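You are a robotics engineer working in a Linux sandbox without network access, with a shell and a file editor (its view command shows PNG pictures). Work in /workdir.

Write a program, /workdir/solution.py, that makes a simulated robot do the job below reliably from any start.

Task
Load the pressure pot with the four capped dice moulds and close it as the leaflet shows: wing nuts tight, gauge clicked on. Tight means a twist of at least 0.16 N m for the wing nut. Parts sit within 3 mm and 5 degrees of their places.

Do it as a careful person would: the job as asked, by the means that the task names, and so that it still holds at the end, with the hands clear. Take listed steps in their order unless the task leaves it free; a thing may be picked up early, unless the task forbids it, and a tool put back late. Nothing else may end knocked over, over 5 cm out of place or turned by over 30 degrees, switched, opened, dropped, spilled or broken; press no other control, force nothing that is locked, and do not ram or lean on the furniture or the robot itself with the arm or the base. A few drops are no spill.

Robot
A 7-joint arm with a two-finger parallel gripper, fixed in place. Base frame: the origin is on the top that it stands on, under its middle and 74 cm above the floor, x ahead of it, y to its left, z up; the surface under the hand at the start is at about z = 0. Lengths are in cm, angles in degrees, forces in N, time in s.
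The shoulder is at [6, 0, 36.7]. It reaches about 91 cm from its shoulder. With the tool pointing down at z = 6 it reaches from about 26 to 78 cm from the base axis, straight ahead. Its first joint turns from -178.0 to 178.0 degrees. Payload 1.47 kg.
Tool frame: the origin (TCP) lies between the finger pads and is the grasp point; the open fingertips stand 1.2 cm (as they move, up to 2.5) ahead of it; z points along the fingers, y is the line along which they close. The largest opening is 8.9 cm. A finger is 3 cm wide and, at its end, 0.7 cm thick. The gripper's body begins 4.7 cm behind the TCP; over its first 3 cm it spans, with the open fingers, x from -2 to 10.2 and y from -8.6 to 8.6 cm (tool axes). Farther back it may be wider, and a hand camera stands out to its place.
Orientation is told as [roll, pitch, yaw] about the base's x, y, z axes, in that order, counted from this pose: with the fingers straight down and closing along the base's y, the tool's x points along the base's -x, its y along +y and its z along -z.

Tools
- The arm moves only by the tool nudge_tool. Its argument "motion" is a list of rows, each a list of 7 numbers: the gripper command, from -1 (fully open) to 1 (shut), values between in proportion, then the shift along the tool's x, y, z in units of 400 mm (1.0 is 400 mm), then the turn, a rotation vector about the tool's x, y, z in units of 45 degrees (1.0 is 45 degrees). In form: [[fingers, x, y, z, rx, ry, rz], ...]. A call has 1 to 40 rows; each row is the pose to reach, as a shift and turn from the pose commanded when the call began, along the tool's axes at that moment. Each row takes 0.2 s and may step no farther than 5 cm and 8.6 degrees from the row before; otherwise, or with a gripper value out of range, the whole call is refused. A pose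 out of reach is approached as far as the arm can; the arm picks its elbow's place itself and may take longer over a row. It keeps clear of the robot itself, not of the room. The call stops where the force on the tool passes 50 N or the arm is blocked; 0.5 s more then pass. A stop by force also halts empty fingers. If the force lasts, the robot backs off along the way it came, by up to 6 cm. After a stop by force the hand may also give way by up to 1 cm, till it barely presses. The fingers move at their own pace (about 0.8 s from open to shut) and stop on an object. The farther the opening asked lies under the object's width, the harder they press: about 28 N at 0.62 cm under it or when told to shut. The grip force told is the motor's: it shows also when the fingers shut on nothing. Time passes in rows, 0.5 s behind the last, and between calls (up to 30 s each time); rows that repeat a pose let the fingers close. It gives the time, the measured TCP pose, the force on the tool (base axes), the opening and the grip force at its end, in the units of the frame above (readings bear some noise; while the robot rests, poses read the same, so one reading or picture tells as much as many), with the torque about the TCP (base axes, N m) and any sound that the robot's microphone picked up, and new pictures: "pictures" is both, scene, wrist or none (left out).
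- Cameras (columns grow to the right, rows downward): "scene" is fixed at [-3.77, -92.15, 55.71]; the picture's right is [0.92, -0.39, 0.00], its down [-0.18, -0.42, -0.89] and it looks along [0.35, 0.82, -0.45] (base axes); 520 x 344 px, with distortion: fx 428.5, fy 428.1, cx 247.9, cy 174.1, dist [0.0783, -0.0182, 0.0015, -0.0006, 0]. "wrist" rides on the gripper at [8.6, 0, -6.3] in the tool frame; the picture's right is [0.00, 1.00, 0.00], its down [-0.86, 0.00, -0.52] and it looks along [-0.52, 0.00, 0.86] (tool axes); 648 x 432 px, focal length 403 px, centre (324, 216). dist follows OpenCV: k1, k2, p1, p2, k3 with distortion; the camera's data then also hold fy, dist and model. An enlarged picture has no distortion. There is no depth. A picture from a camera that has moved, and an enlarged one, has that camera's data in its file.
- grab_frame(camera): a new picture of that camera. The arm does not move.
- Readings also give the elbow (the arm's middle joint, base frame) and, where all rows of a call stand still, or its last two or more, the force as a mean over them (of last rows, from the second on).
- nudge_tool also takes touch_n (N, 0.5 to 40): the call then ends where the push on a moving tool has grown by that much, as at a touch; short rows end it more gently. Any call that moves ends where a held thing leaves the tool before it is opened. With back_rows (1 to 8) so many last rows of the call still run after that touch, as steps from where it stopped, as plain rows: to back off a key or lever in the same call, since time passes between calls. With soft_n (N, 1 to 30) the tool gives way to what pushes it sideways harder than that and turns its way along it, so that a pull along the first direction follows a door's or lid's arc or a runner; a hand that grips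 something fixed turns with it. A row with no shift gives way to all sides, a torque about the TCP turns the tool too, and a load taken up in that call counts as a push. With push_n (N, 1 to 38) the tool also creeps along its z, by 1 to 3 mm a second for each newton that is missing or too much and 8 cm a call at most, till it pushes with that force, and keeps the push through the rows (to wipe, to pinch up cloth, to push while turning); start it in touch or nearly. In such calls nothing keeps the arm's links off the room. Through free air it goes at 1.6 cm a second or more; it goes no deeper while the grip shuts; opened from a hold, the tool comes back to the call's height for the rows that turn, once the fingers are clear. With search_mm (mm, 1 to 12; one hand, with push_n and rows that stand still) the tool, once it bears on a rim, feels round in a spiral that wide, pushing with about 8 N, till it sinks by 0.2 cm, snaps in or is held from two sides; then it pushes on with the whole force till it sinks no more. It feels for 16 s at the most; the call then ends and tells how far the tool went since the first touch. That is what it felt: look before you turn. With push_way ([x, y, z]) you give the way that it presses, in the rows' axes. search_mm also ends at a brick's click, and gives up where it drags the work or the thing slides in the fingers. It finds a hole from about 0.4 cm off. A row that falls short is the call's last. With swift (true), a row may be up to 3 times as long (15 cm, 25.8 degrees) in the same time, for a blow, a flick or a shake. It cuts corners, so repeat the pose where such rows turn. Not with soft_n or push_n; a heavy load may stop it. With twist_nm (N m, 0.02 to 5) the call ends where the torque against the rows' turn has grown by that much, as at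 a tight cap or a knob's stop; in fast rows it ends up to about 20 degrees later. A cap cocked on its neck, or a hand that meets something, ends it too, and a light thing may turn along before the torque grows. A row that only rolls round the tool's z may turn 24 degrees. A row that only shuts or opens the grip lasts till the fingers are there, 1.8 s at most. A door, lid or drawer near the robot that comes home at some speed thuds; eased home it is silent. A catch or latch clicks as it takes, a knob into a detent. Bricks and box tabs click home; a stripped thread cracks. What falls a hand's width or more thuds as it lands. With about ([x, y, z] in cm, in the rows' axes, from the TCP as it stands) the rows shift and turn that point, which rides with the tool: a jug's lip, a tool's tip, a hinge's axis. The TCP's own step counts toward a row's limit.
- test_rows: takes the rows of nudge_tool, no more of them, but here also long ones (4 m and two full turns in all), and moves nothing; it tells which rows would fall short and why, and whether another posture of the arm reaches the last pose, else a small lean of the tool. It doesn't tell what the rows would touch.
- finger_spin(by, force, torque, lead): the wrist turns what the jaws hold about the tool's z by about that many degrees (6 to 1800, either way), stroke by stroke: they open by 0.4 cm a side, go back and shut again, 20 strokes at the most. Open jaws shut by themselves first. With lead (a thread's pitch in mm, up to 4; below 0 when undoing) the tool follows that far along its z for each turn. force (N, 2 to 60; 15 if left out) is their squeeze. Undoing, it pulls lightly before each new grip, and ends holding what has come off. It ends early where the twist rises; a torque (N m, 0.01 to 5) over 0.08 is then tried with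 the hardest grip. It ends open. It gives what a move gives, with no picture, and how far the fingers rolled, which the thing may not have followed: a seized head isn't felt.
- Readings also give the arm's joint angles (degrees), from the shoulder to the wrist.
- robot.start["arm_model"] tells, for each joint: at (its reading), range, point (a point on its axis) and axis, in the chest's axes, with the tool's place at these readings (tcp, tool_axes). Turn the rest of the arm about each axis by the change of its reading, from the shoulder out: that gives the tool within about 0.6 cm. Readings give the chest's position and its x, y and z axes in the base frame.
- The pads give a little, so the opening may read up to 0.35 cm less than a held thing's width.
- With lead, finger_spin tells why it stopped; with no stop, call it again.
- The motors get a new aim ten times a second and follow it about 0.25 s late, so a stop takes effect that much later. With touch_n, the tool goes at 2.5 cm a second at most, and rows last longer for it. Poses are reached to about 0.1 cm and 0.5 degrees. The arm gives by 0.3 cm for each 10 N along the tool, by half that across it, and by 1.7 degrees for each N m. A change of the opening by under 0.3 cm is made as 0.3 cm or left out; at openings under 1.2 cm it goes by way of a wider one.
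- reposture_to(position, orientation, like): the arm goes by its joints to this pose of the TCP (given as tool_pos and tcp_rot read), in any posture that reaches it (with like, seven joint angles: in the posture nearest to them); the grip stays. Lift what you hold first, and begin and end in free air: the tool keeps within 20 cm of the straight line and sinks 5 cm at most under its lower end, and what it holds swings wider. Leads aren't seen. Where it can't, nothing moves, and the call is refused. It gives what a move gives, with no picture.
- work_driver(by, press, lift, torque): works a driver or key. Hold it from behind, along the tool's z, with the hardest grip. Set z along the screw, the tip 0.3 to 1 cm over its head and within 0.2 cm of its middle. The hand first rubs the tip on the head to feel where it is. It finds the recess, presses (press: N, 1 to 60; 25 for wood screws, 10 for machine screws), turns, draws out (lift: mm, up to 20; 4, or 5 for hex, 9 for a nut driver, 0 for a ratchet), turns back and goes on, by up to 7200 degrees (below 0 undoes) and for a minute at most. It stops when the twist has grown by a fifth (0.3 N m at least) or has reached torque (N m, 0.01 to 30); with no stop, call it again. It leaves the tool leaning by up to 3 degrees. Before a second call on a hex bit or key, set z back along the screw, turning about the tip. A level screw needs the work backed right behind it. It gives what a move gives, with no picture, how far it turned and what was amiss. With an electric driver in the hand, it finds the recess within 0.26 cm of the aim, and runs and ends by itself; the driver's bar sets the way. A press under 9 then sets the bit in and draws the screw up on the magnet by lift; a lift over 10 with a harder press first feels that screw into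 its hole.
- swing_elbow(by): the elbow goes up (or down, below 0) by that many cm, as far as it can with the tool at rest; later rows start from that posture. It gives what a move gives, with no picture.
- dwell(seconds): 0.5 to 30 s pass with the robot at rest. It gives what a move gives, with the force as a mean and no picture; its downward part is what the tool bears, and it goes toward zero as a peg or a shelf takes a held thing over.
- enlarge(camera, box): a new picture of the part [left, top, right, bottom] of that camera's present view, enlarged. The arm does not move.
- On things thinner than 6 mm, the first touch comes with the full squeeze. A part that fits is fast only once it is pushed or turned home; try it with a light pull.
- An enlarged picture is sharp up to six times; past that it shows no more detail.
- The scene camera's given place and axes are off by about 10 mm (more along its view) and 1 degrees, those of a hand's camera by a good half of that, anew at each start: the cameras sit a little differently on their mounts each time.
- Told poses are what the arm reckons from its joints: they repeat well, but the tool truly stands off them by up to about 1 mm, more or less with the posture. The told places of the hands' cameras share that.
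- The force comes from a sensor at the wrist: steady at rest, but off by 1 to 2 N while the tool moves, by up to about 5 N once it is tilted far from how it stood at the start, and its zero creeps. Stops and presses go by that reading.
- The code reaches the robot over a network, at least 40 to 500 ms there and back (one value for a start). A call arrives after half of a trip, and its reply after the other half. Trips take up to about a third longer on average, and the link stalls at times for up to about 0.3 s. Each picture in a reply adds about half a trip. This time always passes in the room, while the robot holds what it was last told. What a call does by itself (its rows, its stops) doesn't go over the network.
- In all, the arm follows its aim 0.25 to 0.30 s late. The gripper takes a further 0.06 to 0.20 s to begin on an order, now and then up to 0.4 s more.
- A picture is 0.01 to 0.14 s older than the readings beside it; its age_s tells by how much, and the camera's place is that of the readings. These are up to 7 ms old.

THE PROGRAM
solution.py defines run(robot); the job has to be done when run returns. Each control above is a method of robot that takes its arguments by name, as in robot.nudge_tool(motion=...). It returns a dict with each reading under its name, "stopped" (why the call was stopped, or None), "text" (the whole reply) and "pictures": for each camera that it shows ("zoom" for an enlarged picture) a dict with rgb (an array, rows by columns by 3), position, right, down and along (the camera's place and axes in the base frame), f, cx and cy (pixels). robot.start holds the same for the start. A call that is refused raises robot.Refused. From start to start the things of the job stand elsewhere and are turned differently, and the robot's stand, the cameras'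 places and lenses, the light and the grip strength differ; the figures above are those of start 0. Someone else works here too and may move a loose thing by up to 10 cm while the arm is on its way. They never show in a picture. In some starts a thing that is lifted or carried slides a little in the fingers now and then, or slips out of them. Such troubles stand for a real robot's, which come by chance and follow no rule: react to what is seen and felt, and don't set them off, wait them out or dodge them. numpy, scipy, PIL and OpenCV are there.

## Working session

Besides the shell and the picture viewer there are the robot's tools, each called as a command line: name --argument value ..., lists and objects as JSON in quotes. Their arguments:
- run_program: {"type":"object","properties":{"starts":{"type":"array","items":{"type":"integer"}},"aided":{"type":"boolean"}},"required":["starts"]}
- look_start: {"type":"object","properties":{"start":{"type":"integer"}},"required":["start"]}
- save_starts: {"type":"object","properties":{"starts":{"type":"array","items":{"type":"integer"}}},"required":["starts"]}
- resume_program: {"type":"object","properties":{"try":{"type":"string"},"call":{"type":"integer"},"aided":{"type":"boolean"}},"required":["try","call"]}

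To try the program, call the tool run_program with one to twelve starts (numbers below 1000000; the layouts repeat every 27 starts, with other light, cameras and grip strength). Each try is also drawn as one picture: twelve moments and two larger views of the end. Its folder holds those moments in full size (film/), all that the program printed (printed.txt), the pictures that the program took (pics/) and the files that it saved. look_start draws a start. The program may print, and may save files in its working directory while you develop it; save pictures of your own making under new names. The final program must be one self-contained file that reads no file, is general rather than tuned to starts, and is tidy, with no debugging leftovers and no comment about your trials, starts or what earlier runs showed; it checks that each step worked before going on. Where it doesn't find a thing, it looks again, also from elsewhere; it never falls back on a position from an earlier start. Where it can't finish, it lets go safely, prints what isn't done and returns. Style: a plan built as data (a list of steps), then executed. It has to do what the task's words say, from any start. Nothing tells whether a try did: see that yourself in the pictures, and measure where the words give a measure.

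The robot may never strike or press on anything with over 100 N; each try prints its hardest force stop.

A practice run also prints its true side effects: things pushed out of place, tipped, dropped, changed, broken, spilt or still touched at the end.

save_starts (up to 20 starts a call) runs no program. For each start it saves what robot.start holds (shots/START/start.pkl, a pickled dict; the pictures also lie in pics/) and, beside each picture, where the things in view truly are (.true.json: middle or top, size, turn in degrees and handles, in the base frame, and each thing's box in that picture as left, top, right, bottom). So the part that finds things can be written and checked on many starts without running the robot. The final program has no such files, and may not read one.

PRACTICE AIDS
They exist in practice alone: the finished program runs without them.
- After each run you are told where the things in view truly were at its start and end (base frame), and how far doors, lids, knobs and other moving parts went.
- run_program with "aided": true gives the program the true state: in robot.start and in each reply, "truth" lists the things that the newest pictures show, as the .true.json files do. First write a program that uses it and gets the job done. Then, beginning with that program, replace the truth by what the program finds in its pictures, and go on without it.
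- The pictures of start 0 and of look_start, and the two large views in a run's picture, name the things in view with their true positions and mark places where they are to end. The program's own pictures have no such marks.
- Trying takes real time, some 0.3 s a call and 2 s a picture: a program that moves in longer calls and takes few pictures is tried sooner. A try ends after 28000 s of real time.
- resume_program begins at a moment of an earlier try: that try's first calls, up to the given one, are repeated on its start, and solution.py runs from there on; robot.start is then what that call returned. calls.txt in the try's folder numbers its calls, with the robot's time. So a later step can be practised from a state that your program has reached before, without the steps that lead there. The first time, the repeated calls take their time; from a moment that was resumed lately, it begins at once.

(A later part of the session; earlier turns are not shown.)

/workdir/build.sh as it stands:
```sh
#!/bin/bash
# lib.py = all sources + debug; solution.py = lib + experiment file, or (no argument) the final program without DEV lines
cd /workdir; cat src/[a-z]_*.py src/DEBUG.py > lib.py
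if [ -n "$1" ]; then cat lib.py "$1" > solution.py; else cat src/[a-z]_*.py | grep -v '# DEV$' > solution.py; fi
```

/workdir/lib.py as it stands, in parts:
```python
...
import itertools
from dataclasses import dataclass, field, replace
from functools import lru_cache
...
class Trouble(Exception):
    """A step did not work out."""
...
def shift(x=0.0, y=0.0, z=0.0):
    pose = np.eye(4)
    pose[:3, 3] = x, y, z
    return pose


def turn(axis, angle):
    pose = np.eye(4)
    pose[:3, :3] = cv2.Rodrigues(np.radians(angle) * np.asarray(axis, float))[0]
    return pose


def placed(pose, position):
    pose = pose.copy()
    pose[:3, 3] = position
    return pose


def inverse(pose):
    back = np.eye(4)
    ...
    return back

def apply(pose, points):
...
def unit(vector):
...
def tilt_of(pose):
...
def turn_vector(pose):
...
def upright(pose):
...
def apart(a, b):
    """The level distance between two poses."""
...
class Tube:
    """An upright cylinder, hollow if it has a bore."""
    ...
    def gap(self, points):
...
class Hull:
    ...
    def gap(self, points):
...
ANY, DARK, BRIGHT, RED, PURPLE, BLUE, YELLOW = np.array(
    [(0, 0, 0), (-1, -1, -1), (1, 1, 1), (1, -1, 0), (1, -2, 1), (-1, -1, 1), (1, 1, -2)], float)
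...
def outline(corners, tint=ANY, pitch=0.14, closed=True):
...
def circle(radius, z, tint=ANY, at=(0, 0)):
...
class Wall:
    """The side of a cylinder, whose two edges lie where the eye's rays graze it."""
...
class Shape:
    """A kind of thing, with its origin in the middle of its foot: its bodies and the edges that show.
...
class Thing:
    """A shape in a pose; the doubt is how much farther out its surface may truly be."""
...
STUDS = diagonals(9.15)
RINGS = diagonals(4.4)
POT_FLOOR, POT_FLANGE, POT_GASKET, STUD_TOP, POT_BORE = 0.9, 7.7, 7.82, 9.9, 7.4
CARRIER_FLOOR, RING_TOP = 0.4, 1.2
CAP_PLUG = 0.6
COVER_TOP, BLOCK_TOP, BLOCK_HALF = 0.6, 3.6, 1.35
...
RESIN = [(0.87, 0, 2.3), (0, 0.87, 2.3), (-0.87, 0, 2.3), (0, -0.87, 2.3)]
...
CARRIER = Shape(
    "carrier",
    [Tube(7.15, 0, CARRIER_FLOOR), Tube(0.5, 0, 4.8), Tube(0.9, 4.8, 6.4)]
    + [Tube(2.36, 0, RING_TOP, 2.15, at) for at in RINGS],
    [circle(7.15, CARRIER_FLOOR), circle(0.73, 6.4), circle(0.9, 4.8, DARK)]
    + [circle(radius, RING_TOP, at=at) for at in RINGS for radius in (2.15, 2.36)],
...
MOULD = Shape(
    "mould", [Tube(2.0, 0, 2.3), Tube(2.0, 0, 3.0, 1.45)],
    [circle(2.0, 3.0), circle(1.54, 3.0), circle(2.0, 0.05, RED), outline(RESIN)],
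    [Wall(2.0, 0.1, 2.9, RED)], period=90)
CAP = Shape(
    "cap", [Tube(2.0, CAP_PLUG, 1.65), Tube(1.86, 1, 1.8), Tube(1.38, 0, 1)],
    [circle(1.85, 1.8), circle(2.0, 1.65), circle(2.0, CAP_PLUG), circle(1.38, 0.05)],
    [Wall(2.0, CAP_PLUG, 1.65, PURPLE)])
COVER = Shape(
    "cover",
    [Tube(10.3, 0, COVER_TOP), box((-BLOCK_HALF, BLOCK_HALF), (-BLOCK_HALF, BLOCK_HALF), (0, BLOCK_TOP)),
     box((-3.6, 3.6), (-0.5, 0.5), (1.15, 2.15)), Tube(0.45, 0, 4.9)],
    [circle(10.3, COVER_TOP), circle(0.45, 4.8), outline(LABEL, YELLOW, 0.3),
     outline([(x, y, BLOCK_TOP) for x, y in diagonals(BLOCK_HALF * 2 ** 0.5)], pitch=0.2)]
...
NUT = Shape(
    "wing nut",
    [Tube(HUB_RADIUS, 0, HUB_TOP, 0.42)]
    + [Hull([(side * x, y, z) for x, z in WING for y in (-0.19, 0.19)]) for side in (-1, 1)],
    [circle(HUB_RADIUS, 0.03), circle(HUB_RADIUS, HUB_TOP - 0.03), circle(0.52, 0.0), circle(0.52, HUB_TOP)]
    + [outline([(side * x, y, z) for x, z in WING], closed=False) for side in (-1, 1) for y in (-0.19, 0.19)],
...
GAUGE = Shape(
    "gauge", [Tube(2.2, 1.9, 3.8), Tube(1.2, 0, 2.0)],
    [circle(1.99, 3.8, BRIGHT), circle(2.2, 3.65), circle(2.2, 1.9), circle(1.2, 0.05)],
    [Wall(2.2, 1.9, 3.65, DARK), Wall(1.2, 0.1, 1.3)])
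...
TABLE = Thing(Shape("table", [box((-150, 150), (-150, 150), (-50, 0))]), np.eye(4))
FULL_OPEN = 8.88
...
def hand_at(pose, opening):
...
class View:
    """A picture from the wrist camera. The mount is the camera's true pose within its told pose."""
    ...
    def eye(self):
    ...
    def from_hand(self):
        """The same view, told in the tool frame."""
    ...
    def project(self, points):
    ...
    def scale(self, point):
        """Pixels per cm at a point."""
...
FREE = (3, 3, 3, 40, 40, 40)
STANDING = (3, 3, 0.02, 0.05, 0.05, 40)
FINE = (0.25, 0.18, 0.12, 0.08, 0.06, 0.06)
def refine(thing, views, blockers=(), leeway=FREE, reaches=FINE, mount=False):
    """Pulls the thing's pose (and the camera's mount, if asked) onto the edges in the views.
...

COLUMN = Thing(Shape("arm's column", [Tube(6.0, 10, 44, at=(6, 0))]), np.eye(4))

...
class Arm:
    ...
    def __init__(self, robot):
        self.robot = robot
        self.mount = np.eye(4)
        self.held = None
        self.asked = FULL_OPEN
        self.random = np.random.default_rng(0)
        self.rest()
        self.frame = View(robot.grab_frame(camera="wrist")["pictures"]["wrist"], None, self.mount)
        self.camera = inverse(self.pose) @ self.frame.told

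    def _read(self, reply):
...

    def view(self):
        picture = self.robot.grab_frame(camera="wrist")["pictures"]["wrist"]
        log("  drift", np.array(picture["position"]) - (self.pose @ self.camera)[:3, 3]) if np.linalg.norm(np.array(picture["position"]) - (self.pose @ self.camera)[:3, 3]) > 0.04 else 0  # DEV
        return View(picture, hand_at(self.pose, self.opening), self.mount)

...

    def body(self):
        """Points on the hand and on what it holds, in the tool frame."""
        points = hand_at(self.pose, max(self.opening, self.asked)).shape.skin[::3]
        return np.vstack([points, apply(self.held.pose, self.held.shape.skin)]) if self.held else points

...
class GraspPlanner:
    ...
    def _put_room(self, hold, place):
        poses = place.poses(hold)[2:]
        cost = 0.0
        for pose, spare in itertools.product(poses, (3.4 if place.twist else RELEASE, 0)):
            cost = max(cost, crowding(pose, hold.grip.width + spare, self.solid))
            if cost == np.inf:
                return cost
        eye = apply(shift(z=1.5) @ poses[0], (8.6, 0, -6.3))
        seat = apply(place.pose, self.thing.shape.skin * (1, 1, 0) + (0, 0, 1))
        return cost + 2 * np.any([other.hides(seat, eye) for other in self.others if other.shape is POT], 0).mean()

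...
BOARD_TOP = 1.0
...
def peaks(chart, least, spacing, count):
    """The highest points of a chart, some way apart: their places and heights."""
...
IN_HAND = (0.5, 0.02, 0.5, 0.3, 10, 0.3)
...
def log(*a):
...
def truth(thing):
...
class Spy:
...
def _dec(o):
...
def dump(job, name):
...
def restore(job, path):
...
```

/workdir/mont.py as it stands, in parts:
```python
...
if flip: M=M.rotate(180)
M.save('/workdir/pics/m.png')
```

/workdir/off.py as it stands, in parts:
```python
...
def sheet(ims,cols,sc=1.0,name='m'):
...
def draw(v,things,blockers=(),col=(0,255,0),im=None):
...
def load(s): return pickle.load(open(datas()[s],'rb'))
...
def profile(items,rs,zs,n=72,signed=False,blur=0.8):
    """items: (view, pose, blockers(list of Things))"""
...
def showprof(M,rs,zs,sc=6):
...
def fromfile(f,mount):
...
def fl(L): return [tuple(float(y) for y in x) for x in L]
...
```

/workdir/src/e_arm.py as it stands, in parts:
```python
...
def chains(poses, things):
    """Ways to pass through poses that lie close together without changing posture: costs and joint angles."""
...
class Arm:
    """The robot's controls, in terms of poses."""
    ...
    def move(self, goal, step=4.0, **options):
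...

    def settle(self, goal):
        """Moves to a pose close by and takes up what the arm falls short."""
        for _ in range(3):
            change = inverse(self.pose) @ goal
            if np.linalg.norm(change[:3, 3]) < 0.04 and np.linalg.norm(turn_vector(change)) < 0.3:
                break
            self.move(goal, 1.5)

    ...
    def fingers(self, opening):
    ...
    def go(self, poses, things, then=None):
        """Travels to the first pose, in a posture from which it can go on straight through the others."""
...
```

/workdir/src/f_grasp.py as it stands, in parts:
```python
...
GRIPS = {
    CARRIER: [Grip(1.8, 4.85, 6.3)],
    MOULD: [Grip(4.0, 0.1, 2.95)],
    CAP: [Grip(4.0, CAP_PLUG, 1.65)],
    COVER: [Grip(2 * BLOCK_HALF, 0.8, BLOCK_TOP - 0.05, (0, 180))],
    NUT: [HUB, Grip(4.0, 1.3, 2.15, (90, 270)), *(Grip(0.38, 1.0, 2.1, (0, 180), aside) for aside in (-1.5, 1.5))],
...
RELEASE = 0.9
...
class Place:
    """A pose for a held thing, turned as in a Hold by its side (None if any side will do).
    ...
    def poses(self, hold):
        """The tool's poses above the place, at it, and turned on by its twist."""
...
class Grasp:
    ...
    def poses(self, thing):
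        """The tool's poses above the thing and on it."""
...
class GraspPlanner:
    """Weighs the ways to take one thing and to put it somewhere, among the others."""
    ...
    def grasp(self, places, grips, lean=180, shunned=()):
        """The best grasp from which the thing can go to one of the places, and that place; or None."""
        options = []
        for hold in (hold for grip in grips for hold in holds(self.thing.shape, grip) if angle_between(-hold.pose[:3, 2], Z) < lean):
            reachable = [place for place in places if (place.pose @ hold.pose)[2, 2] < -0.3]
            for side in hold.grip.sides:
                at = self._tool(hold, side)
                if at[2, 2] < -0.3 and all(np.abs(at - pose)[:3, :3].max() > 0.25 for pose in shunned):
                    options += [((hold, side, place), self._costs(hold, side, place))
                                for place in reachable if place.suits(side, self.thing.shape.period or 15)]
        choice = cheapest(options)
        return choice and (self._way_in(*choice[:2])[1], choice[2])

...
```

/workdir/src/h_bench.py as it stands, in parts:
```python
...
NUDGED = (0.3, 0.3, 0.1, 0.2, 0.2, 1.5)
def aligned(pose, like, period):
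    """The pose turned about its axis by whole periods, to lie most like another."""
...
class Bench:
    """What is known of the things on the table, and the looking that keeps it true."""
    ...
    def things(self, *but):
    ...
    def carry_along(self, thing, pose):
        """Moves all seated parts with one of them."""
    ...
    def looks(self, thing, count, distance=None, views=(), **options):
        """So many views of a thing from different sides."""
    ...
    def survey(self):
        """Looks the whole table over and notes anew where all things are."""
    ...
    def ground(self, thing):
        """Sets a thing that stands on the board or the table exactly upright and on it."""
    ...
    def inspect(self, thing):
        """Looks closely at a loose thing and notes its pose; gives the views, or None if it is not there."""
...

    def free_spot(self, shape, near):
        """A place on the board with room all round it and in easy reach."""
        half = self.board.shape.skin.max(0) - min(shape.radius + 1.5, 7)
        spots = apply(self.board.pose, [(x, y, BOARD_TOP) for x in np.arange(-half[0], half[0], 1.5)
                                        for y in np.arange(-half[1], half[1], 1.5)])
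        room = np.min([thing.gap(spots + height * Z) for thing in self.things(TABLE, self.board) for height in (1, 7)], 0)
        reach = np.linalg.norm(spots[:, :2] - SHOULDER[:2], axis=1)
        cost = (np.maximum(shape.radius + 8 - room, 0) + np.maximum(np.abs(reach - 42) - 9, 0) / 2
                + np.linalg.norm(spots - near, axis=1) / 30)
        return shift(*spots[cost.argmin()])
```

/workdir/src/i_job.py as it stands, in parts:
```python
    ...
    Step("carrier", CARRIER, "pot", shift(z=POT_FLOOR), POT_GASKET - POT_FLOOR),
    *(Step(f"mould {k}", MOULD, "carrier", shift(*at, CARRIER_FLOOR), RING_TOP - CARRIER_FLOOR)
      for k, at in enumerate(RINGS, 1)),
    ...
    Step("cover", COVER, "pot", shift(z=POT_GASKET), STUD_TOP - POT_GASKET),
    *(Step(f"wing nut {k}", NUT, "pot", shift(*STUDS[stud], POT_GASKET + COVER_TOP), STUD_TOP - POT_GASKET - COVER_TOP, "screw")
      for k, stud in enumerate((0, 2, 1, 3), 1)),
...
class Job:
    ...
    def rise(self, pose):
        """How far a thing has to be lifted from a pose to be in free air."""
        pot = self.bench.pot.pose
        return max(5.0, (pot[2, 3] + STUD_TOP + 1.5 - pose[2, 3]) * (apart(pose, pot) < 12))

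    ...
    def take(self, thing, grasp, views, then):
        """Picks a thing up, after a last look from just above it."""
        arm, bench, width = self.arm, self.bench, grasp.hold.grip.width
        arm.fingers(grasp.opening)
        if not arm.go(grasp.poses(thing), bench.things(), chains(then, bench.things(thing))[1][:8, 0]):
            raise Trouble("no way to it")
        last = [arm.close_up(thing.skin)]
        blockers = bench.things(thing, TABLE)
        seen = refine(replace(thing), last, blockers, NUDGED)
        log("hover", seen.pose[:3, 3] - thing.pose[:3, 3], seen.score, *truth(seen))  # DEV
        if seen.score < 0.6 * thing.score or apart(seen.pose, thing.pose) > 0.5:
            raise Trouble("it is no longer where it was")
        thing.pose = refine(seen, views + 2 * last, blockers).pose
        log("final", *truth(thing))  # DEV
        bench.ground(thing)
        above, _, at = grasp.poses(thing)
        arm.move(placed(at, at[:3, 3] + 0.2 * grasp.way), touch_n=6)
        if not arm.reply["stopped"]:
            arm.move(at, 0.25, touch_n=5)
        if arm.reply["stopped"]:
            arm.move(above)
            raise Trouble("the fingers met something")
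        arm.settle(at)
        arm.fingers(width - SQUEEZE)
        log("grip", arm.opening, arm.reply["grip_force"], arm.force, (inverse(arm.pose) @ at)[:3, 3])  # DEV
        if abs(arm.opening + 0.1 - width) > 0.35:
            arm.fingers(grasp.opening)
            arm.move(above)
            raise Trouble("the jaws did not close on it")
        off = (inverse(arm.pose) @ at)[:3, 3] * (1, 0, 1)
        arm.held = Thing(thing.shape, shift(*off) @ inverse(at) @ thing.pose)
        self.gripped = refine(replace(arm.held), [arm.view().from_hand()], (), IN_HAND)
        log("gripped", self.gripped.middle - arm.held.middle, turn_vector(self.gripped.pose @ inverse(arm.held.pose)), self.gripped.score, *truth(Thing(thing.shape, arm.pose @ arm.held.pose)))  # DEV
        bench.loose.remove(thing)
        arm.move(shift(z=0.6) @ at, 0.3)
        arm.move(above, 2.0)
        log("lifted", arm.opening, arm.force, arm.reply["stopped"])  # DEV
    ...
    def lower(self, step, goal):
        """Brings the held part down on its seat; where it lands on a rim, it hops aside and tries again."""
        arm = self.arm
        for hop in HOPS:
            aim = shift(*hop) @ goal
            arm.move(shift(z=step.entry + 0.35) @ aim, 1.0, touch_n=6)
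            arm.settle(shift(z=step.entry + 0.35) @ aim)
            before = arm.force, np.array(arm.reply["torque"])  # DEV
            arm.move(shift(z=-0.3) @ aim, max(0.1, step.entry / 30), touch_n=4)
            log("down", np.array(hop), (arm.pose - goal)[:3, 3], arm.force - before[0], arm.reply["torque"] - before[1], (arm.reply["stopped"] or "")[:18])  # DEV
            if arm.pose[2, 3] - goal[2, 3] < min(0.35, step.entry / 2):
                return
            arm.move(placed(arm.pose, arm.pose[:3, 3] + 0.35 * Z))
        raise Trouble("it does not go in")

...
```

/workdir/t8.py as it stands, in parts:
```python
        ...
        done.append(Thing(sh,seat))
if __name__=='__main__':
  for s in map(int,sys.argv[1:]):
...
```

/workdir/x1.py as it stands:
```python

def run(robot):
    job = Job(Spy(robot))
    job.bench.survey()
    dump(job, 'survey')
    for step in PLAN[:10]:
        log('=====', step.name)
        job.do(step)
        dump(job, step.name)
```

```bash
cd /workdir && python - <<'E'
def sub(f,a,b,c=1):
    s=open(f).read(); assert a in s,(f,a); open(f,'w').write(s.replace(a,b) if c==0 else s.replace(a,b,c))
s=open('src/e_arm.py').read()
i=s.index('    def view(self):'); j=s.index('    def body(self):')
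s=s[:i]+'''    def _view(self, picture):
        """A view whose place agrees with the readings of the tool, which differ a little from the camera's."""
        view = View(picture, hand_at(self.pose, self.opening), self.mount)
        self.offsets.append(view.told[:3, 3] - apply(self.pose, CAMERA))
        view.told[:3, 3] -= np.mean(self.offsets, axis=0)
        return view

    def view(self):
        return self._view(self.robot.grab_frame(camera="wrist")["pictures"]["wrist"])

    def close_up(self, points, margin=0.8):
        """A view enlarged round some points."""
        view = self.frame
        view.told = self.pose @ self.camera
        pixels = view.project(points)
        low, high = pixels.min(0), pixels.max(0)
        size = (high - low + 2 * margin * view.scale(np.mean(points, 0))) / view.size
        size = np.clip(size.max(), 1 / 5, 1) * view.size
        if size[0] > 0.85 * view.size[0]:
            return self.view()
        corner = ((low + high - size) / 2).clip(0, view.size - size)
        reply = self.robot.enlarge(camera="wrist", box=[int(value) for value in (*corner, *corner + size)])
        return self._view(reply["pictures"]["zoom"])

'''+s[j:]
s=s.replace('''        self.frame = View(robot.grab_frame(camera="wrist")["pictures"]["wrist"], None, self.mount)
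        self.camera = inverse(self.pose) @ self.frame.told
''','''        self.offsets = deque(maxlen=20)
        self.frame = self.view()
        self.camera = inverse(self.pose) @ self.frame.told
''').replace('COLUMN = Thing','CAMERA = np.array([8.61, 0.0, -6.3])\nCOLUMN = Thing')
open('src/e_arm.py','w').write(s)
sub('src/a_head.py','from dataclasses','from collections import deque\nfrom dataclasses')
sub('src/f_grasp.py','(8.6, 0, -6.3)','CAMERA')
E
./build.sh x1.py; ls runs/014_start0/pics/*png | sed 's/.*pics.//' | tail -32 | tr '\n' ' '
cat > t15.py <<'E'
from off import *
import lib
R='runs/014_start0/'
st=lib._dec(pickle.load(open(R+'state_survey.pkl','rb'))); mount=st['mount']
F=sorted(glob.glob(R+'pics/*.png'))[2:]
def V(f):
    v=fromfile(f,mount); v.told[:3,3]-=(.05,0,.08); return v
names=[f.split('/')[-1][:3] for f in F]
groups={'123':(28.2,33.4,135),'175':(26,39.5,90),'225':(18.5,39.5,90),'295':(18.5,32.1,90)}
items=[]; G=[]
for k,(x,y,a) in groups.items():
    i=names.index(k); vs=[V(f) for f in F[i:i+5]]
    t=refine(Thing(MOULD,shift(x,y,1)@turn(Z,a)),vs[:3],(),STANDING); print(t.pose[:3,3],t.score)
    G.append((t,vs))
    items+=[(v,t.pose,[Thing(Shape('m',[Tube(1.85,0,2.2),Tube(1.85,0,2.8,1.6)]),t.pose)]) for v in vs[:3]]
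if __name__=='__main__':
    rs=np.arange(1,2.4,.0125); zs=np.arange(-.3,3.4,.0125)
    M=profile(items,rs,zs); print(fl(peaks(M,rs,zs,12))); cv2.imwrite('pics/m.png',showprof(M,rs,zs,3)[...,::-1])
E
python t15.py
```

```text
169_wrist.png 175_zoom.png 178_zoom.png 184_zoom.png 191_wrist.png 204_wrist.png 216_wrist.png 220_wrist.png 225_zoom.png 229_zoom.png 238_zoom.png 245_wrist.png 257_wrist.png 285_wrist.png 290_wrist.png 295_zoom.png 298_zoom.png 303_zoom.png 311_wrist.png 319_wrist.png 355_wrist.png 358_wrist.png 362_zoom.png 367_zoom.png 374_zoom.png 381_wrist.png 391_wrist.png 402_wrist.png 407_wrist.png 411_zoom.png 416_zoom.png 426_zoom.png [28.15 33.45  1.02] 0.6597389391117078
[26.01 39.5   1.  ] 0.6313036512788008
[18.45 39.52  1.02] 0.5165058804031606
[18.52 32.12  1.01] 0.6200115653567838
[(2.01, 2.95, 1.33), (2.02, 0.15, 1.12), (1.45, 2.89, 1.03), (1.81, -0.25, 0.9), (2.06, 2.48, 0.87), (2.04, 2.44, 0.86), (1.86, -0.17, 0.85), (2.04, 2.36, 0.85), (1.9, -0.1, 0.84), (1.62, 2.68, 0.8), (1.55, 3.0, 0.8), (1.5, 2.26, 0.8)]
```

View /workdir/pics/m.png

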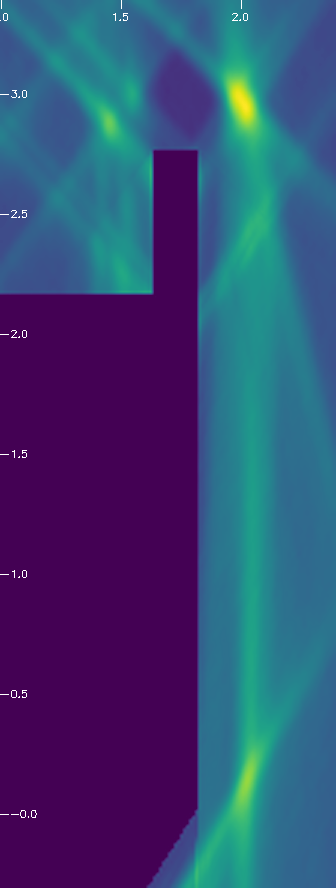

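```bash
cd /workdir && cat > t16.py <<'E'
from t15 import *
sol=MOULD.solids
variants={'old':MOULD,
'a':Shape('m',sol,[circle(2.0,2.93),circle(1.54,3.0),circle(2.0,.12,RED),outline(RESIN)],[Wall(2.0,.15,2.85,RED)],90),
'b':Shape('m',sol,[circle(2.0,2.93),circle(1.55,3.0),circle(1.45,2.88),circle(2.0,.12,RED),outline(RESIN)],[Wall(2.0,.15,2.85,RED)],90),
'c':Shape('m',sol,[circle(2.0,2.93),circle(1.46,2.88),circle(2.0,.12,RED),outline(RESIN)],[Wall(2.0,.15,2.85,RED)],90),
'd':Shape('m',sol,[circle(2.0,2.9),circle(1.92,3.0),circle(1.55,3.0),circle(1.45,2.88),circle(2.0,.12,RED),outline(RESIN)],[Wall(2.0,.15,2.85,RED)],90),
}
C=np.eye(4); C[:3,:3]=Rotation.from_rotvec([-24.44,-24.4,87.57],degrees=True).as_matrix(); C[:3,3]=CAMERA
ims=[]
for n,sh in variants.items():
    print(n)
    for t,vs in G:
        f=refine(Thing(sh,t.pose),vs[:2],(),FREE); g=refine(Thing(sh,t.pose),vs[:3],(),FREE); t=refine(Thing(sh,t.pose),vs[:3],(),STANDING)
        for v in vs[3:]: v.hand=hand_at(v.told@inverse(C),3.84)
        held=Thing(sh,inverse(vs[3].hand.pose)@t.pose); out=[]
        for v in vs[3:]:
            h=refine(replace(held),[v.from_hand()],(),IN_HAND); out+=[h.middle-held.middle,round(turn_vector(h.pose@inverse(held.pose))[1],1),round(float(h.score),2)]
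            if n=='b': ims.append(draw(v.from_hand(),[held])[190:400,220:430])
        print('  z',round(f.pose[2,3]-1,2),round(g.pose[2,3]-1,2),round(float(g.score),2),*out)
sheet(ims,4,1.8)
E
python t16.py
```

```text
[28.15 33.45  1.02] 0.6597389391117078
[26.01 39.5   1.  ] 0.6313036512788008
[18.45 39.52  1.02] 0.5165058804031606
[18.52 32.12  1.01] 0.6200115653567838
old
  z 0.02 0.04 0.68 [-0.03 -0.02 -0.03] -0.2 0.38 [-0.25 -0.02  0.16] -0.6 0.35
  z 0.05 0.01 0.64 [-0.2  -0.03  0.08] -0.3 0.52 [-0.23 -0.02  0.11] 0.3 0.48
  z 0.03 0.05 0.56 [ 0.06 -0.   -0.14] 0.4 0.21 [ 0.16  0.   -0.28] 0.2 0.21
  z 0.02 0.01 0.62 [-0.13 -0.03  0.05] -0.6 0.38 [-0.09 -0.03  0.01] -0.0 0.51
a
  z 0.05 0.06 0.69 [-0.17 -0.02  0.25] 2.5 0.4 [-0.18 -0.01  0.1 ] -1.0 0.32
  z 0.05 0.05 0.66 [-0.24 -0.04  0.25] 2.4 0.47 [-0.2  -0.02  0.21] 2.3 0.44
  z 0.06 0.06 0.55 [ 0.12 -0.   -0.19] 0.1 0.17 [ 0.1  -0.   -0.08] 3.3 0.19
  z 0.03 0.03 0.63 [-0.24 -0.03  0.29] 2.1 0.41 [-0.44 -0.03  0.28] -1.0 0.41
b
  z 0.04 0.05 0.69 [ 0.08 -0.02 -0.13] 0.8 0.46 [-0.55 -0.02  0.4 ] -2.3 0.38
  z 0.05 0.04 0.66 [-0.03 -0.02 -0.08] 0.6 0.46 [-0.17 -0.01  0.17] 2.6 0.36
  z 0.05 0.04 0.56 [ 0.22 -0.   -0.35] 0.2 0.23 [ 0.22 -0.   -0.36] 0.8 0.22
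  z 0.02 0.02 0.62 [ 0.03 -0.02 -0.12] 0.4 0.41 [-0.46 -0.04  0.3 ] -1.0 0.46
c
  z 0.04 0.05 0.71 [ 0.07 -0.02 -0.13] 1.2 0.48 [-0.36 -0.04  0.22] 0.1 0.41
  z 0.04 0.02 0.65 [-0.09 -0.02 -0.03] 0.3 0.47 [-0.35 -0.04  0.17] -1.3 0.52
  z 0.04 0.05 0.57 [ 0.27 -0.01 -0.42] 1.9 0.25 [ 0.32 -0.01 -0.48] 1.2 0.22
  z 0.02 0.03 0.66 [ 0.04 -0.02 -0.14] 0.5 0.45 [-0.35 -0.05  0.2 ] -0.1 0.46
d
  z 0.04 0.06 0.61 [ 0.09 -0.02 -0.14] 0.7 0.44 [-0.25 -0.02  0.16] -1.1 0.39
  z 0.06 0.05 0.59 [-0.1  -0.03 -0.03] 0.4 0.44 [-0.28 -0.04  0.12] -0.8 0.47
  z 0.06 0.05 0.52 [ 0.23 -0.   -0.33] -0.4 0.22 [-0.04 -0.   -0.1 ] -0.3 0.17
  z 0.04 0.05 0.56 [-0.13 -0.02  0.02] -0.2 0.34 [-0.36 -0.03  0.23] -1.2 0.39
```

View /workdir/pics/m.png

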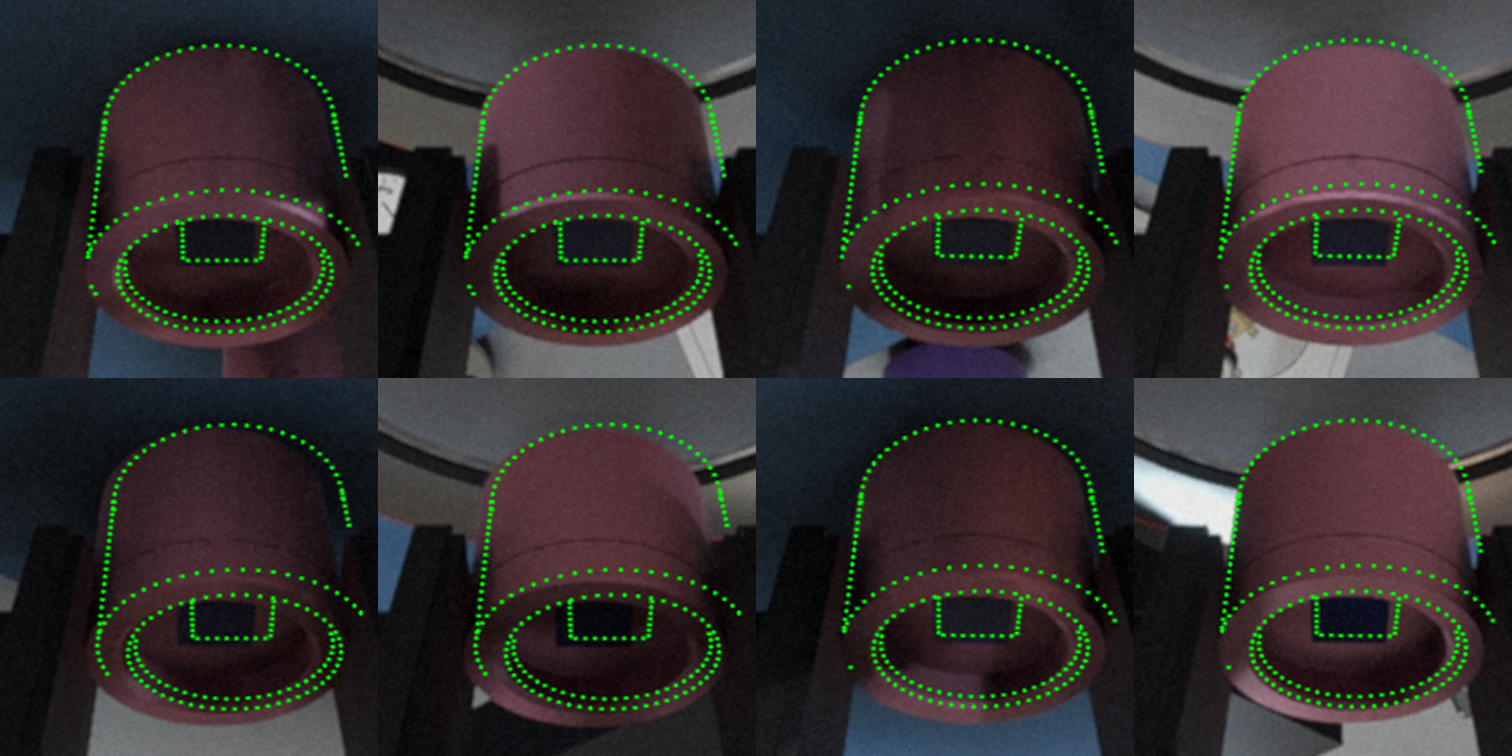

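```bash
cd /workdir && sed -i 's/^sol=.*/sol=[Tube(2.0,0.1,2.3),Tube(1.9,0,1),Tube(2.0,0.1,2.88,1.45),Tube(1.92,2,3.0,1.55)]; IN_HAND=(.5,.2,.5,.3,10,.3)/' t16.py && sed -i 's/if n==.b.: ims.append(draw(v.from_hand(),\[held\])/if n=="b": ims.append(draw(v.from_hand(),[h])/' t16.py && python t16.py | tail -25
```

```text
old
  z 0.02 0.04 0.68 [-0.15 -0.11  0.07] -0.0 0.64 [-0.21 -0.13  0.13] 0.0 0.64
  z 0.05 0.01 0.64 [-0.21 -0.06  0.08] -0.1 0.58 [-0.28 -0.06  0.14] 0.2 0.55
  z 0.03 0.05 0.56 [-0.16 -0.25  0.07] 0.1 0.62 [-0.19 -0.24  0.07] -0.1 0.53
  z 0.02 0.01 0.62 [-0.16 -0.1   0.07] -0.0 0.56 [-0.28 -0.09  0.17] -0.5 0.66
a
  z 0.05 0.06 0.7 [-0.12 -0.1   0.04] -0.8 0.55 [-0.27 -0.11  0.16] -1.5 0.57
  z 0.06 0.05 0.67 [-0.26 -0.09  0.27] 2.3 0.55 [-0.38 -0.1   0.18] -1.6 0.54
  z 0.06 0.06 0.56 [-0.13 -0.26  0.01] -0.7 0.55 [-0.22 -0.23  0.24] 3.2 0.4
  z 0.04 0.04 0.64 [-0.16 -0.11  0.04] -1.0 0.52 [-0.34 -0.09  0.19] -0.6 0.58
b
  z 0.04 0.05 0.69 [-0.2  -0.1   0.11] -0.2 0.56 [-0.33 -0.1   0.21] -0.5 0.6
  z 0.05 0.04 0.66 [-0.29 -0.1   0.14] -0.3 0.55 [-0.41 -0.1   0.21] -1.4 0.58
  z 0.05 0.05 0.57 [-0.22 -0.25  0.08] -0.2 0.55 [-0.14 -0.24  0.02] 0.9 0.42
  z 0.03 0.03 0.63 [-0.23 -0.11  0.09] -0.6 0.53 [-0.36 -0.09  0.21] -0.2 0.63
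c
  z 0.04 0.05 0.71 [-0.17 -0.09  0.07] 0.7 0.5 [-0.34 -0.1   0.2 ] -0.0 0.6
  z 0.05 0.03 0.65 [-0.19 -0.06  0.05] -0.1 0.51 [-0.42 -0.07  0.21] -1.7 0.6
  z 0.05 0.05 0.58 [-0.24 -0.25  0.07] 0.6 0.54 [-0.13 -0.24 -0.01] 1.2 0.42
  z 0.03 0.04 0.67 [-0.15 -0.09  0.03] -0.4 0.53 [-0.36 -0.09  0.19] -0.3 0.62
d
  z 0.05 0.07 0.61 [-0.16 -0.1   0.08] -0.4 0.56 [-0.24 -0.11  0.14] -0.8 0.57
  z 0.07 0.06 0.59 [-0.24 -0.09  0.1 ] 0.0 0.54 [-0.36 -0.09  0.18] -1.0 0.57
  z 0.07 0.06 0.53 [-0.17 -0.25  0.05] -0.4 0.54 [-0.11 -0.25 -0.  ] -0.4 0.45
  z 0.04 0.06 0.57 [-0.17 -0.1   0.07] -0.3 0.53 [-0.32 -0.09  0.19] -0.4 0.55
```

```bash
cd /workdir && cat > src/i_hand.py <<'E'


# ---------------------------------------------------------------- picking and placing

SQUEEZE = 0.8
IN_HAND = (0.5, 0.2, 0.5, 0.3, 10, 0.3)
HOPS = np.array([(x, y) for x in np.arange(-0.6, 0.61, 0.05) for y in np.arange(-0.6, 0.61, 0.05)])


class Hand:
    """Takes things, keeps watch on them in the fingers and sets them down."""

    def __init__(self, arm, bench):
        self.arm, self.bench = arm, bench
        self.grasp = self.gripped = self.width = None
        self.shunned = []

    def rise(self, pose):
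        """How far a thing has to be lifted from a pose to be in free air."""
        pot = self.bench.pot.pose
        return max(5.0, (pot[2, 3] + STUD_TOP + 1.5 - pose[2, 3]) * (apart(pose, pot) < 12))

    def planner(self, thing):
        return GraspPlanner(thing, self.bench.things(thing), self.rise(thing.pose))

    def spots(self, thing):
        """Places on the board to stand a thing on; one that is let go a little aslant falls upright."""
        spot, skin = self.bench.free_spot(thing), thing.shape.skin
        foot = np.linalg.norm(skin[skin[:, 2] < 0.1], axis=1).max()
        tilts = (0,) if tilt_of(thing.pose) < 10 else (0, -15, 15, -30, 30, -50, 50, -72, 72)
        return [Place(shift(z=foot * np.sin(np.radians(abs(tilt)))) @ spot @ turn(Z, heading) @ turn(Y, tilt), 5.0,
                      cost=abs(tilt) / 12) for heading in range(0, 360, 45) for tilt in tilts]

    def take(self, thing, grasp, views, place):
        """Picks a thing up, after a last look from just above it."""
        arm, bench, width = self.arm, self.bench, grasp.hold.grip.width
        arm.fingers(grasp.opening)
        self.shunned.append(grasp.poses(thing)[-1])
        if not arm.go(grasp.poses(thing), bench.things(), chains(place.poses(grasp.hold), bench.things(thing))[1][:8, 0]):
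            raise Trouble("there is no way to it")
        last, blockers = [arm.close_up(thing.skin)], bench.things(thing, TABLE)
        seen = refine(replace(thing), last, blockers, NUDGED)
        log("hover", seen.pose[:3, 3] - thing.pose[:3, 3], seen.score, *truth(seen))  # DEV
        if seen.score < 0.6 * thing.score or apart(seen.pose, thing.pose) > 0.5:
            raise Trouble("it is no longer where it was")
        thing.pose = refine(seen, views + 2 * last, blockers).pose
        bench.ground(thing)
        above, _, at = grasp.poses(thing)
        arm.move(placed(at, at[:3, 3] + 0.2 * grasp.way), touch_n=6)
        if not arm.reply["stopped"]:
            arm.move(at, 0.25, touch_n=5)
        if arm.reply["stopped"]:
            arm.move(above)
            raise Trouble("the fingers met something")
        arm.settle(at)
        arm.fingers(width - SQUEEZE)
        log("grip", arm.opening, arm.reply["grip_force"], arm.force, (inverse(arm.pose) @ at)[:3, 3])  # DEV
        if abs(arm.opening + 0.1 - width) > 0.35 or arm.reply["grip_force"] < 5:
            arm.fingers(grasp.opening)
            arm.move(above)
            raise Trouble("the jaws did not close on it")
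        short = (inverse(arm.pose) @ at)[:3, 3] * (1, 0, 1)
        arm.held = Thing(thing.shape, shift(*short) @ inverse(at) @ thing.pose)
        self.grasp, self.width = grasp, arm.opening
        self.gripped = refine(replace(arm.held), [self._own_view()], (), IN_HAND)
        log("gripped", self.gripped.middle - arm.held.middle, turn_vector(self.gripped.pose @ inverse(arm.held.pose)), self.gripped.score, *truth(self.load))  # DEV
        bench.loose.remove(thing)
        arm.move(placed(at, at[:3, 3] + 0.6 * unit(grasp.way + 3 * Z)), 0.3)
        arm.move(above, 2.0)
        self.feel()

    @property
    def load(self):
        """The held thing in the base frame."""
        return Thing(self.arm.held.shape, self.arm.pose @ self.arm.held.pose)

    def _own_view(self):
        return self.arm.close_up(self.load.skin, 1.2).from_hand()

    def feel(self):
        """Makes sure that the fingers still hold something."""
        if self.arm.opening < self.width - 0.3:
            self.drop()

    def drop(self):
        self.arm.held = None
        raise Trouble("it has slipped out of the fingers")

    def watch(self):
        """Looks whether the held thing has slid in the fingers, and notes how it lies now."""
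        self.feel()
        before, view = self.gripped, self._own_view()
        seen = refine(replace(before), [view], (), IN_HAND)
        if seen.score < 0.8 * before.score:
            middle = shift(*before.middle)
            for angle in range(-30, 31, 10):
                tipped = Thing(before.shape, middle @ turn(Y, angle) @ inverse(middle) @ before.pose)
                refine(tipped, [view], (), (0.6, 0.1, 0.6, 0.3, 10, 0.3), (1.5, *FINE))
                seen = tipped if tipped.score > seen.score + 0.05 else seen
        slide = seen.pose @ inverse(before.pose)
        log("in hand", seen.middle - before.middle, turn_vector(slide), seen.score, *truth(self.load))  # DEV
        if np.linalg.norm(seen.middle - before.middle) > 0.2 or abs(turn_vector(slide)[1]) > 2.5:
            self.arm.held.pose, self.gripped = slide @ self.arm.held.pose, seen
            log("SLID", *truth(self.load))  # DEV

    def carry(self, place):
        """Brings the held thing above a place, and gives the pose that it is to have there."""
        if not self.arm.go(place.poses(self.grasp.hold), self.bench.things()):
            self.feel()
            raise Trouble("there is no way to its place")
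        self.watch()
        return place.pose @ turn(Z, -self.grasp.side)

    def lower(self, pose, entry, play):
        """Lowers the held thing to a pose in a hole or on a peg that begins so far above it.

        Where it lands on a rim, it hops to the likeliest spot that is left and tries again.
        """
        arm = self.arm
        goal = pose @ inverse(arm.held.pose)
        chance = np.exp(-(HOPS ** 2).sum(1) / 0.03) + 0.01 * np.exp(-(HOPS ** 2).sum(1) / 0.2)
        finds = np.linalg.norm(HOPS - HOPS[:, None], axis=2) < play
        arm.move(shift(z=entry + 0.9) @ goal, touch_n=6)
        for _ in range(16):
            aim = shift(*HOPS[(finds @ chance).argmax()]) @ goal
            arm.move(shift(z=entry + 0.35) @ aim, 0.3, touch_n=6)
            arm.settle(shift(z=entry + 0.35) @ aim, 1)
            arm.move(shift(z=-0.3) @ aim, max(0.1, entry / 30), touch_n=4)
            landed = (arm.pose - goal)[:3, 3]
            log("down", (aim - goal)[:2, 3], landed, arm.force, arm.reply["torque"], (arm.reply["stopped"] or "")[:18])  # DEV
            self.feel()
            if landed[2] < min(0.35, entry / 2):
                return
            chance[np.linalg.norm(HOPS - landed[:2], axis=1) < play] *= 0.15
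            arm.move(shift(z=0.3) @ arm.pose)
        arm.move(shift(z=entry + 3) @ goal)
        raise Trouble("it does not go in")

    def release(self, spare, rise):
        """Lets go and lifts the hand clear; gives the thing as it was left."""
        arm, thing = self.arm, self.load
        arm.fingers(self.grasp.hold.grip.width + spare)
        arm.held = None
        arm.move(shift(z=rise) @ arm.pose, 2.0)
        return thing

    def set_down(self, place=None):
        """Stands the held thing on a free spot of the board."""
        arm, thing = self.arm, self.load
        place = place or self.planner(thing).place(self.grasp.hold, self.spots(thing))
        if not place:
            raise Trouble("there is no room to set it down")
        pose = self.carry(place)
        goal = shift(z=BOARD_TOP - Thing(thing.shape, pose).skin[:, 2].min()) @ pose @ inverse(arm.held.pose)
        arm.move(shift(z=1.2) @ goal, touch_n=5)
        arm.move(shift(z=-0.4) @ goal, 0.15, touch_n=3)
        self.feel()
        self.bench.loose.insert(0, replace(self.release(2.5, place.rise), doubt=0.6))
E
git mv 2>/dev/null; mv src/i_job.py src/j_job.py; cat > src/j_job.py <<'E'


# ---------------------------------------------------------------- the job

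@dataclass
class Step:
    """A part to fit: what it goes on, its pose there, how far above that pose the two meet, and their play."""
    name: str
    shape: Shape
    base: str
    seat: np.ndarray
    entry: float
    play: float
    fixing: str = "rest"


COVER_LEVEL = POT_GASKET + COVER_TOP
PLAN = [
    Step("carrier", CARRIER, "pot", shift(z=POT_FLOOR), POT_GASKET - POT_FLOOR, 0.25),
    *(Step(f"mould {k}", MOULD, "carrier", shift(*at, CARRIER_FLOOR), RING_TOP - CARRIER_FLOOR, 0.14)
      for k, at in enumerate(RINGS, 1)),
    *(Step(f"cap {k}", CAP, f"mould {k}", shift(z=MOULD.height - CAP_PLUG), CAP_PLUG, 0.14) for k in range(1, 5)),
    Step("cover", COVER, "pot", shift(z=POT_GASKET), STUD_TOP - POT_GASKET, 0.11),
    *(Step(f"wing nut {k}", NUT, "pot", shift(*STUDS[stud], COVER_LEVEL), STUD_TOP - COVER_LEVEL, 0.14, "screw")
      for k, stud in enumerate((0, 2, 1, 3), 1)),
    Step("gauge", GAUGE, "cover", shift(z=BLOCK_TOP), 1.3, 0.14, "click"),
]


class Job:
    def __init__(self, robot):
        self.arm = Arm(robot)
        self.bench = Bench(self.arm, {step.shape: sum(other.shape is step.shape for other in PLAN) for step in PLAN})
        self.hand = Hand(self.arm, self.bench)

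    def seat(self, step):
        return self.bench.seated[step.base].pose @ step.seat

    def seats(self, step):
        seat, screw = self.seat(step), step.fixing == "screw"
        return [Place(seat @ turn(Z, side), self.hand.rise(seat), None if screw else side, 180 * screw)
                for side in (GRIPS[step.shape][0].sides if step.shape is COVER else range(0, 360, 15))]

    def fetch(self, step):
        """Takes a part in a grasp that suits its seat, standing it up on the board first if need be."""
        hand, shape = self.hand, step.shape
        for _ in range(5):
            thing, views = self.bench.find(shape)
            planner = hand.planner(thing)
            choice = planner.grasp(self.seats(step), GRIPS[shape][:1], 21 if shape in (MOULD, CAP) else 1, hand.shunned)
            if choice:
                hand.take(thing, choice[0], views, choice[1])
                return choice[1]
            choice = planner.grasp(hand.spots(thing), GRIPS[shape], 180, hand.shunned)
            if not choice:
                self.bench.loose.sort(key=lambda other: other is thing)
                raise Trouble("there is no way to grasp it")
            log("REGRASP", choice[0].hold.grip.width, tilt_of(choice[0].hold.pose), tilt_of(choice[1].pose))  # DEV
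            hand.take(thing, choice[0], views, choice[1])
            hand.set_down(choice[1])
        raise Trouble("it does not come to stand upright")

    def aim(self, step, place):
        """Carries the part above its seat, looks at the seat once more and gives the pose for the part."""
        bench, seat = self.bench, self.seat(step)
        spin = inverse(seat) @ self.hand.carry(place)
        if step.shape is not COVER:
            views, held = [self.arm.view()], self.hand.load
            anchor, base = bench.anchor, bench.seated[step.base]
            seen = refine(replace(anchor), views, bench.things(anchor, TABLE) + [held], NUDGED)
            log("anchor", seen.pose[:3, 3] - anchor.pose[:3, 3], seen.score, *truth(seen))  # DEV
            if seen.score < 0.3:
                raise Trouble("the pot is not where it was")
            bench.carry_along(anchor, seen.pose)
            if base is not anchor:
                refine(base, views, bench.things(base, TABLE) + [held], (0.1, 0.1, 0.01, 0.02, 0.02, 0.4))
                log("base", base.score, *truth(base))  # DEV
        return self.seat(step) @ spin

    def check(self, step):
        """Looks whether a part sits in its place, and notes how it does."""
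        bench, thing = self.bench, self.bench.seated[step.name]
        views = bench.looks(thing, 2, leans=(8, 20, 30), margin=50)
        seen = refine(replace(thing), views, bench.things(thing, TABLE), (0.5, 0.5, 0.3, 5, 5, 10))
        off = inverse(self.seat(step)) @ seen.pose
        log("check", step.name, off[:3, 3], turn_vector(off), seen.score, *truth(seen))  # DEV
        thing.pose = placed(upright(seen.pose), (*seen.pose[:2, 3], self.seat(step)[2, 3]))

    def fit(self, step):
        place = self.fetch(step)
        self.hand.lower(self.aim(step, place), step.entry, step.play)
        thing = self.hand.release(RELEASE, place.rise)
        thing.pose = aligned(thing.pose, self.seat(step), step.shape.period)
        self.bench.seated[step.name] = thing
        self.check(step)

    def do(self, step):
        """Carries out a step, and begins it anew after any trouble."""
        self.hand.shunned = []
        for attempt in range(8):
            try:
                if self.arm.held:
                    self.hand.set_down()
                return self.fit(step)
            except Trouble as trouble:
                print(f"{step.name}: {trouble}")
                log("TROUBLE", step.name, trouble)  # DEV
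        raise Trouble(f"the {step.name} could not be fitted")
E
python - <<'E'
def sub(f,a,b,c=1):
    s=open(f).read(); assert a in s,(f,a); open(f,'w').write(s.replace(a,b) if c==0 else s.replace(a,b,c))
sub('/workdir/src/e_arm.py','def settle(self, goal):','def settle(self, goal, tries=3):')
sub('/workdir/src/e_arm.py','''        for _ in range(3):
            change = inverse(self.pose) @ goal
            if np.linalg.norm(change[:3, 3]) < 0.04''','''        for _ in range(tries):
            change = inverse(self.pose) @ goal
            if np.linalg.norm(change[:3, 3]) < 0.065''')
sub('/workdir/src/h_bench.py','''    def free_spot(self, shape, near):
        """A place on the board with room all round it and in easy reach."""
''','''    def find(self, shape):
        """A loose thing of this shape, seen closely, and the views of it. The table is searched anew if need be."""
        self.arm.fingers(FULL_OPEN)
        for searches in range(3):
            if searches:
                self.survey()
            for thing in [thing for thing in self.loose if thing.shape is shape]:
                views = thing in self.loose and self.inspect(thing)
                if views:
                    return thing, views
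        self.false = []
        raise Trouble(f"no {shape.name} is in sight")

    def free_spot(self, thing):
        """A place on the board with room all round it and in easy reach."""
        shape, near = thing.shape, thing.middle
''')
sub('/workdir/src/h_bench.py','''room = np.min([thing.gap(spots + height * Z) for thing in self.things(TABLE, self.board) for height in (1, 7)], 0)''','''room = np.min([other.gap(spots + height * Z) for other in self.things(TABLE, self.board, thing) for height in (1, 7)], 0)''')
sub('/workdir/src/f_grasp.py','all(np.abs(at - pose)[:3, :3].max() > 0.25 for pose in shunned)','all(np.abs(at - pose)[:3, :3].max() > 0.25 or apart(at, pose) > 1 for pose in shunned)')
E
cat > x1.py <<'E'

def run(robot):
    job = Job(Spy(robot))
    restore(job, '/workdir/runs/014_start0/state_cap 1.pkl')
    for step in PLAN[6:10]:
        log('=====', step.name)
        job.do(step)
        dump(job, step.name)
E
./build.sh x1.py; sed -n '358,366p' runs/014_start0/calls.txt
```

```text
358 658.0 s dwell
359 658.5 s enlarge
360 661.0 s reposture_to
361 662.9 s reposture_to
362 665.5 s reposture_to
363 667.0 s dwell
364 667.5 s enlarge
365 671.0 s nudge_tool
366 674.4 s reposture_to
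```

```bash
cd /workdir && cat > at.py <<'E'
import sys,pickle,glob
run=glob.glob(f'/workdir/runs/{sys.argv[1]}_*')[0]; c=pickle.load(open(f'{run}/state_{sys.argv[2]}.pkl','rb'))['clock']
L=[l.split() for l in open(run+'/calls.txt') if l.strip()]
print(run.split('/')[-1],c,[' '.join(l) for l in L if abs(float(l[1])-c)<2.5])
E
python at.py 014 'cap 1'
```

```text
014_start0 650.7 ['353 649.2 s reposture_to', '354 650.7 s dwell', '355 651.1 s grab_frame']
```

resume_program --try "014_start0" --call 355 --aided true

```text
start 0: the program ran to its end; ended at 1128 s after 268 calls; force stops 0; side effects: none; picture: runs/016_start0/film.png
truly, at the start (base frame, cm): mould carrier middle [22.5, 21.0, 4.2], turned -90.0 degrees; dice mould middle [18.5, 39.5, 2.5], turned 90.0 degrees; mould cap middle [37.5, 39.5, 1.9], turned 90.0 degrees; dice mould middle [18.5, 32.1, 2.5], turned 90.0 degrees; mould cap middle [33.7, 46.9, 0.9], turned 66.0 degrees; dice mould middle [26.0, 39.5, 2.5], turned 90.0 degrees; mould cap middle [44.7, 34.1, 1.9], turned -40.0 degrees; dice mould middle [28.2, 33.4, 2.5], turned 135.0 degrees; mould cap middle [41.1, 2.6, 1.9], turned -138.0 degrees; pot cover middle [42.8, -37.9, 3.5], turned 91.0 degrees; wing nut middle [9.1, -14.2, 1.1], turned 66.0 degrees; wing nut middle [24.7, -34.6, 2.1], turned -49.0 degrees; wing nut middle [8.3, -26.2, 1.1], turned 103.0 degrees; wing nut middle [20.4, -42.9, 2.1], turned -58.0 degrees; pressure gauge middle [33.6, -17.0, 2.9], turned 106.0 degrees; pressure pot middle [26.5, 0.0, 6.0], turned -90.0 degrees
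truly, at the end (base frame, cm): pot cover middle [26.5, 0.1, 11.3], turned -90.0 degrees; wing nut middle [9.1, -14.2, 1.1], turned 66.0 degrees; wing nut middle [24.7, -34.6, 2.1], turned -49.0 degrees; wing nut middle [8.3, -26.2, 1.1], turned 103.0 degrees; wing nut middle [20.4, -42.9, 2.1], turned -58.0 degrees; pressure gauge middle [33.6, -17.0, 2.9], turned 106.0 degrees; pressure pot middle [26.5, 0.0, 6.0], turned -90.0 degrees; blue carrying board middle [30.0, 0.0, 0.5], turned -90.0 degrees; pot leaflet middle [59.4, 3.4, 13.3], turned -89.0 degrees
cap 3: it is no longer where it was
```

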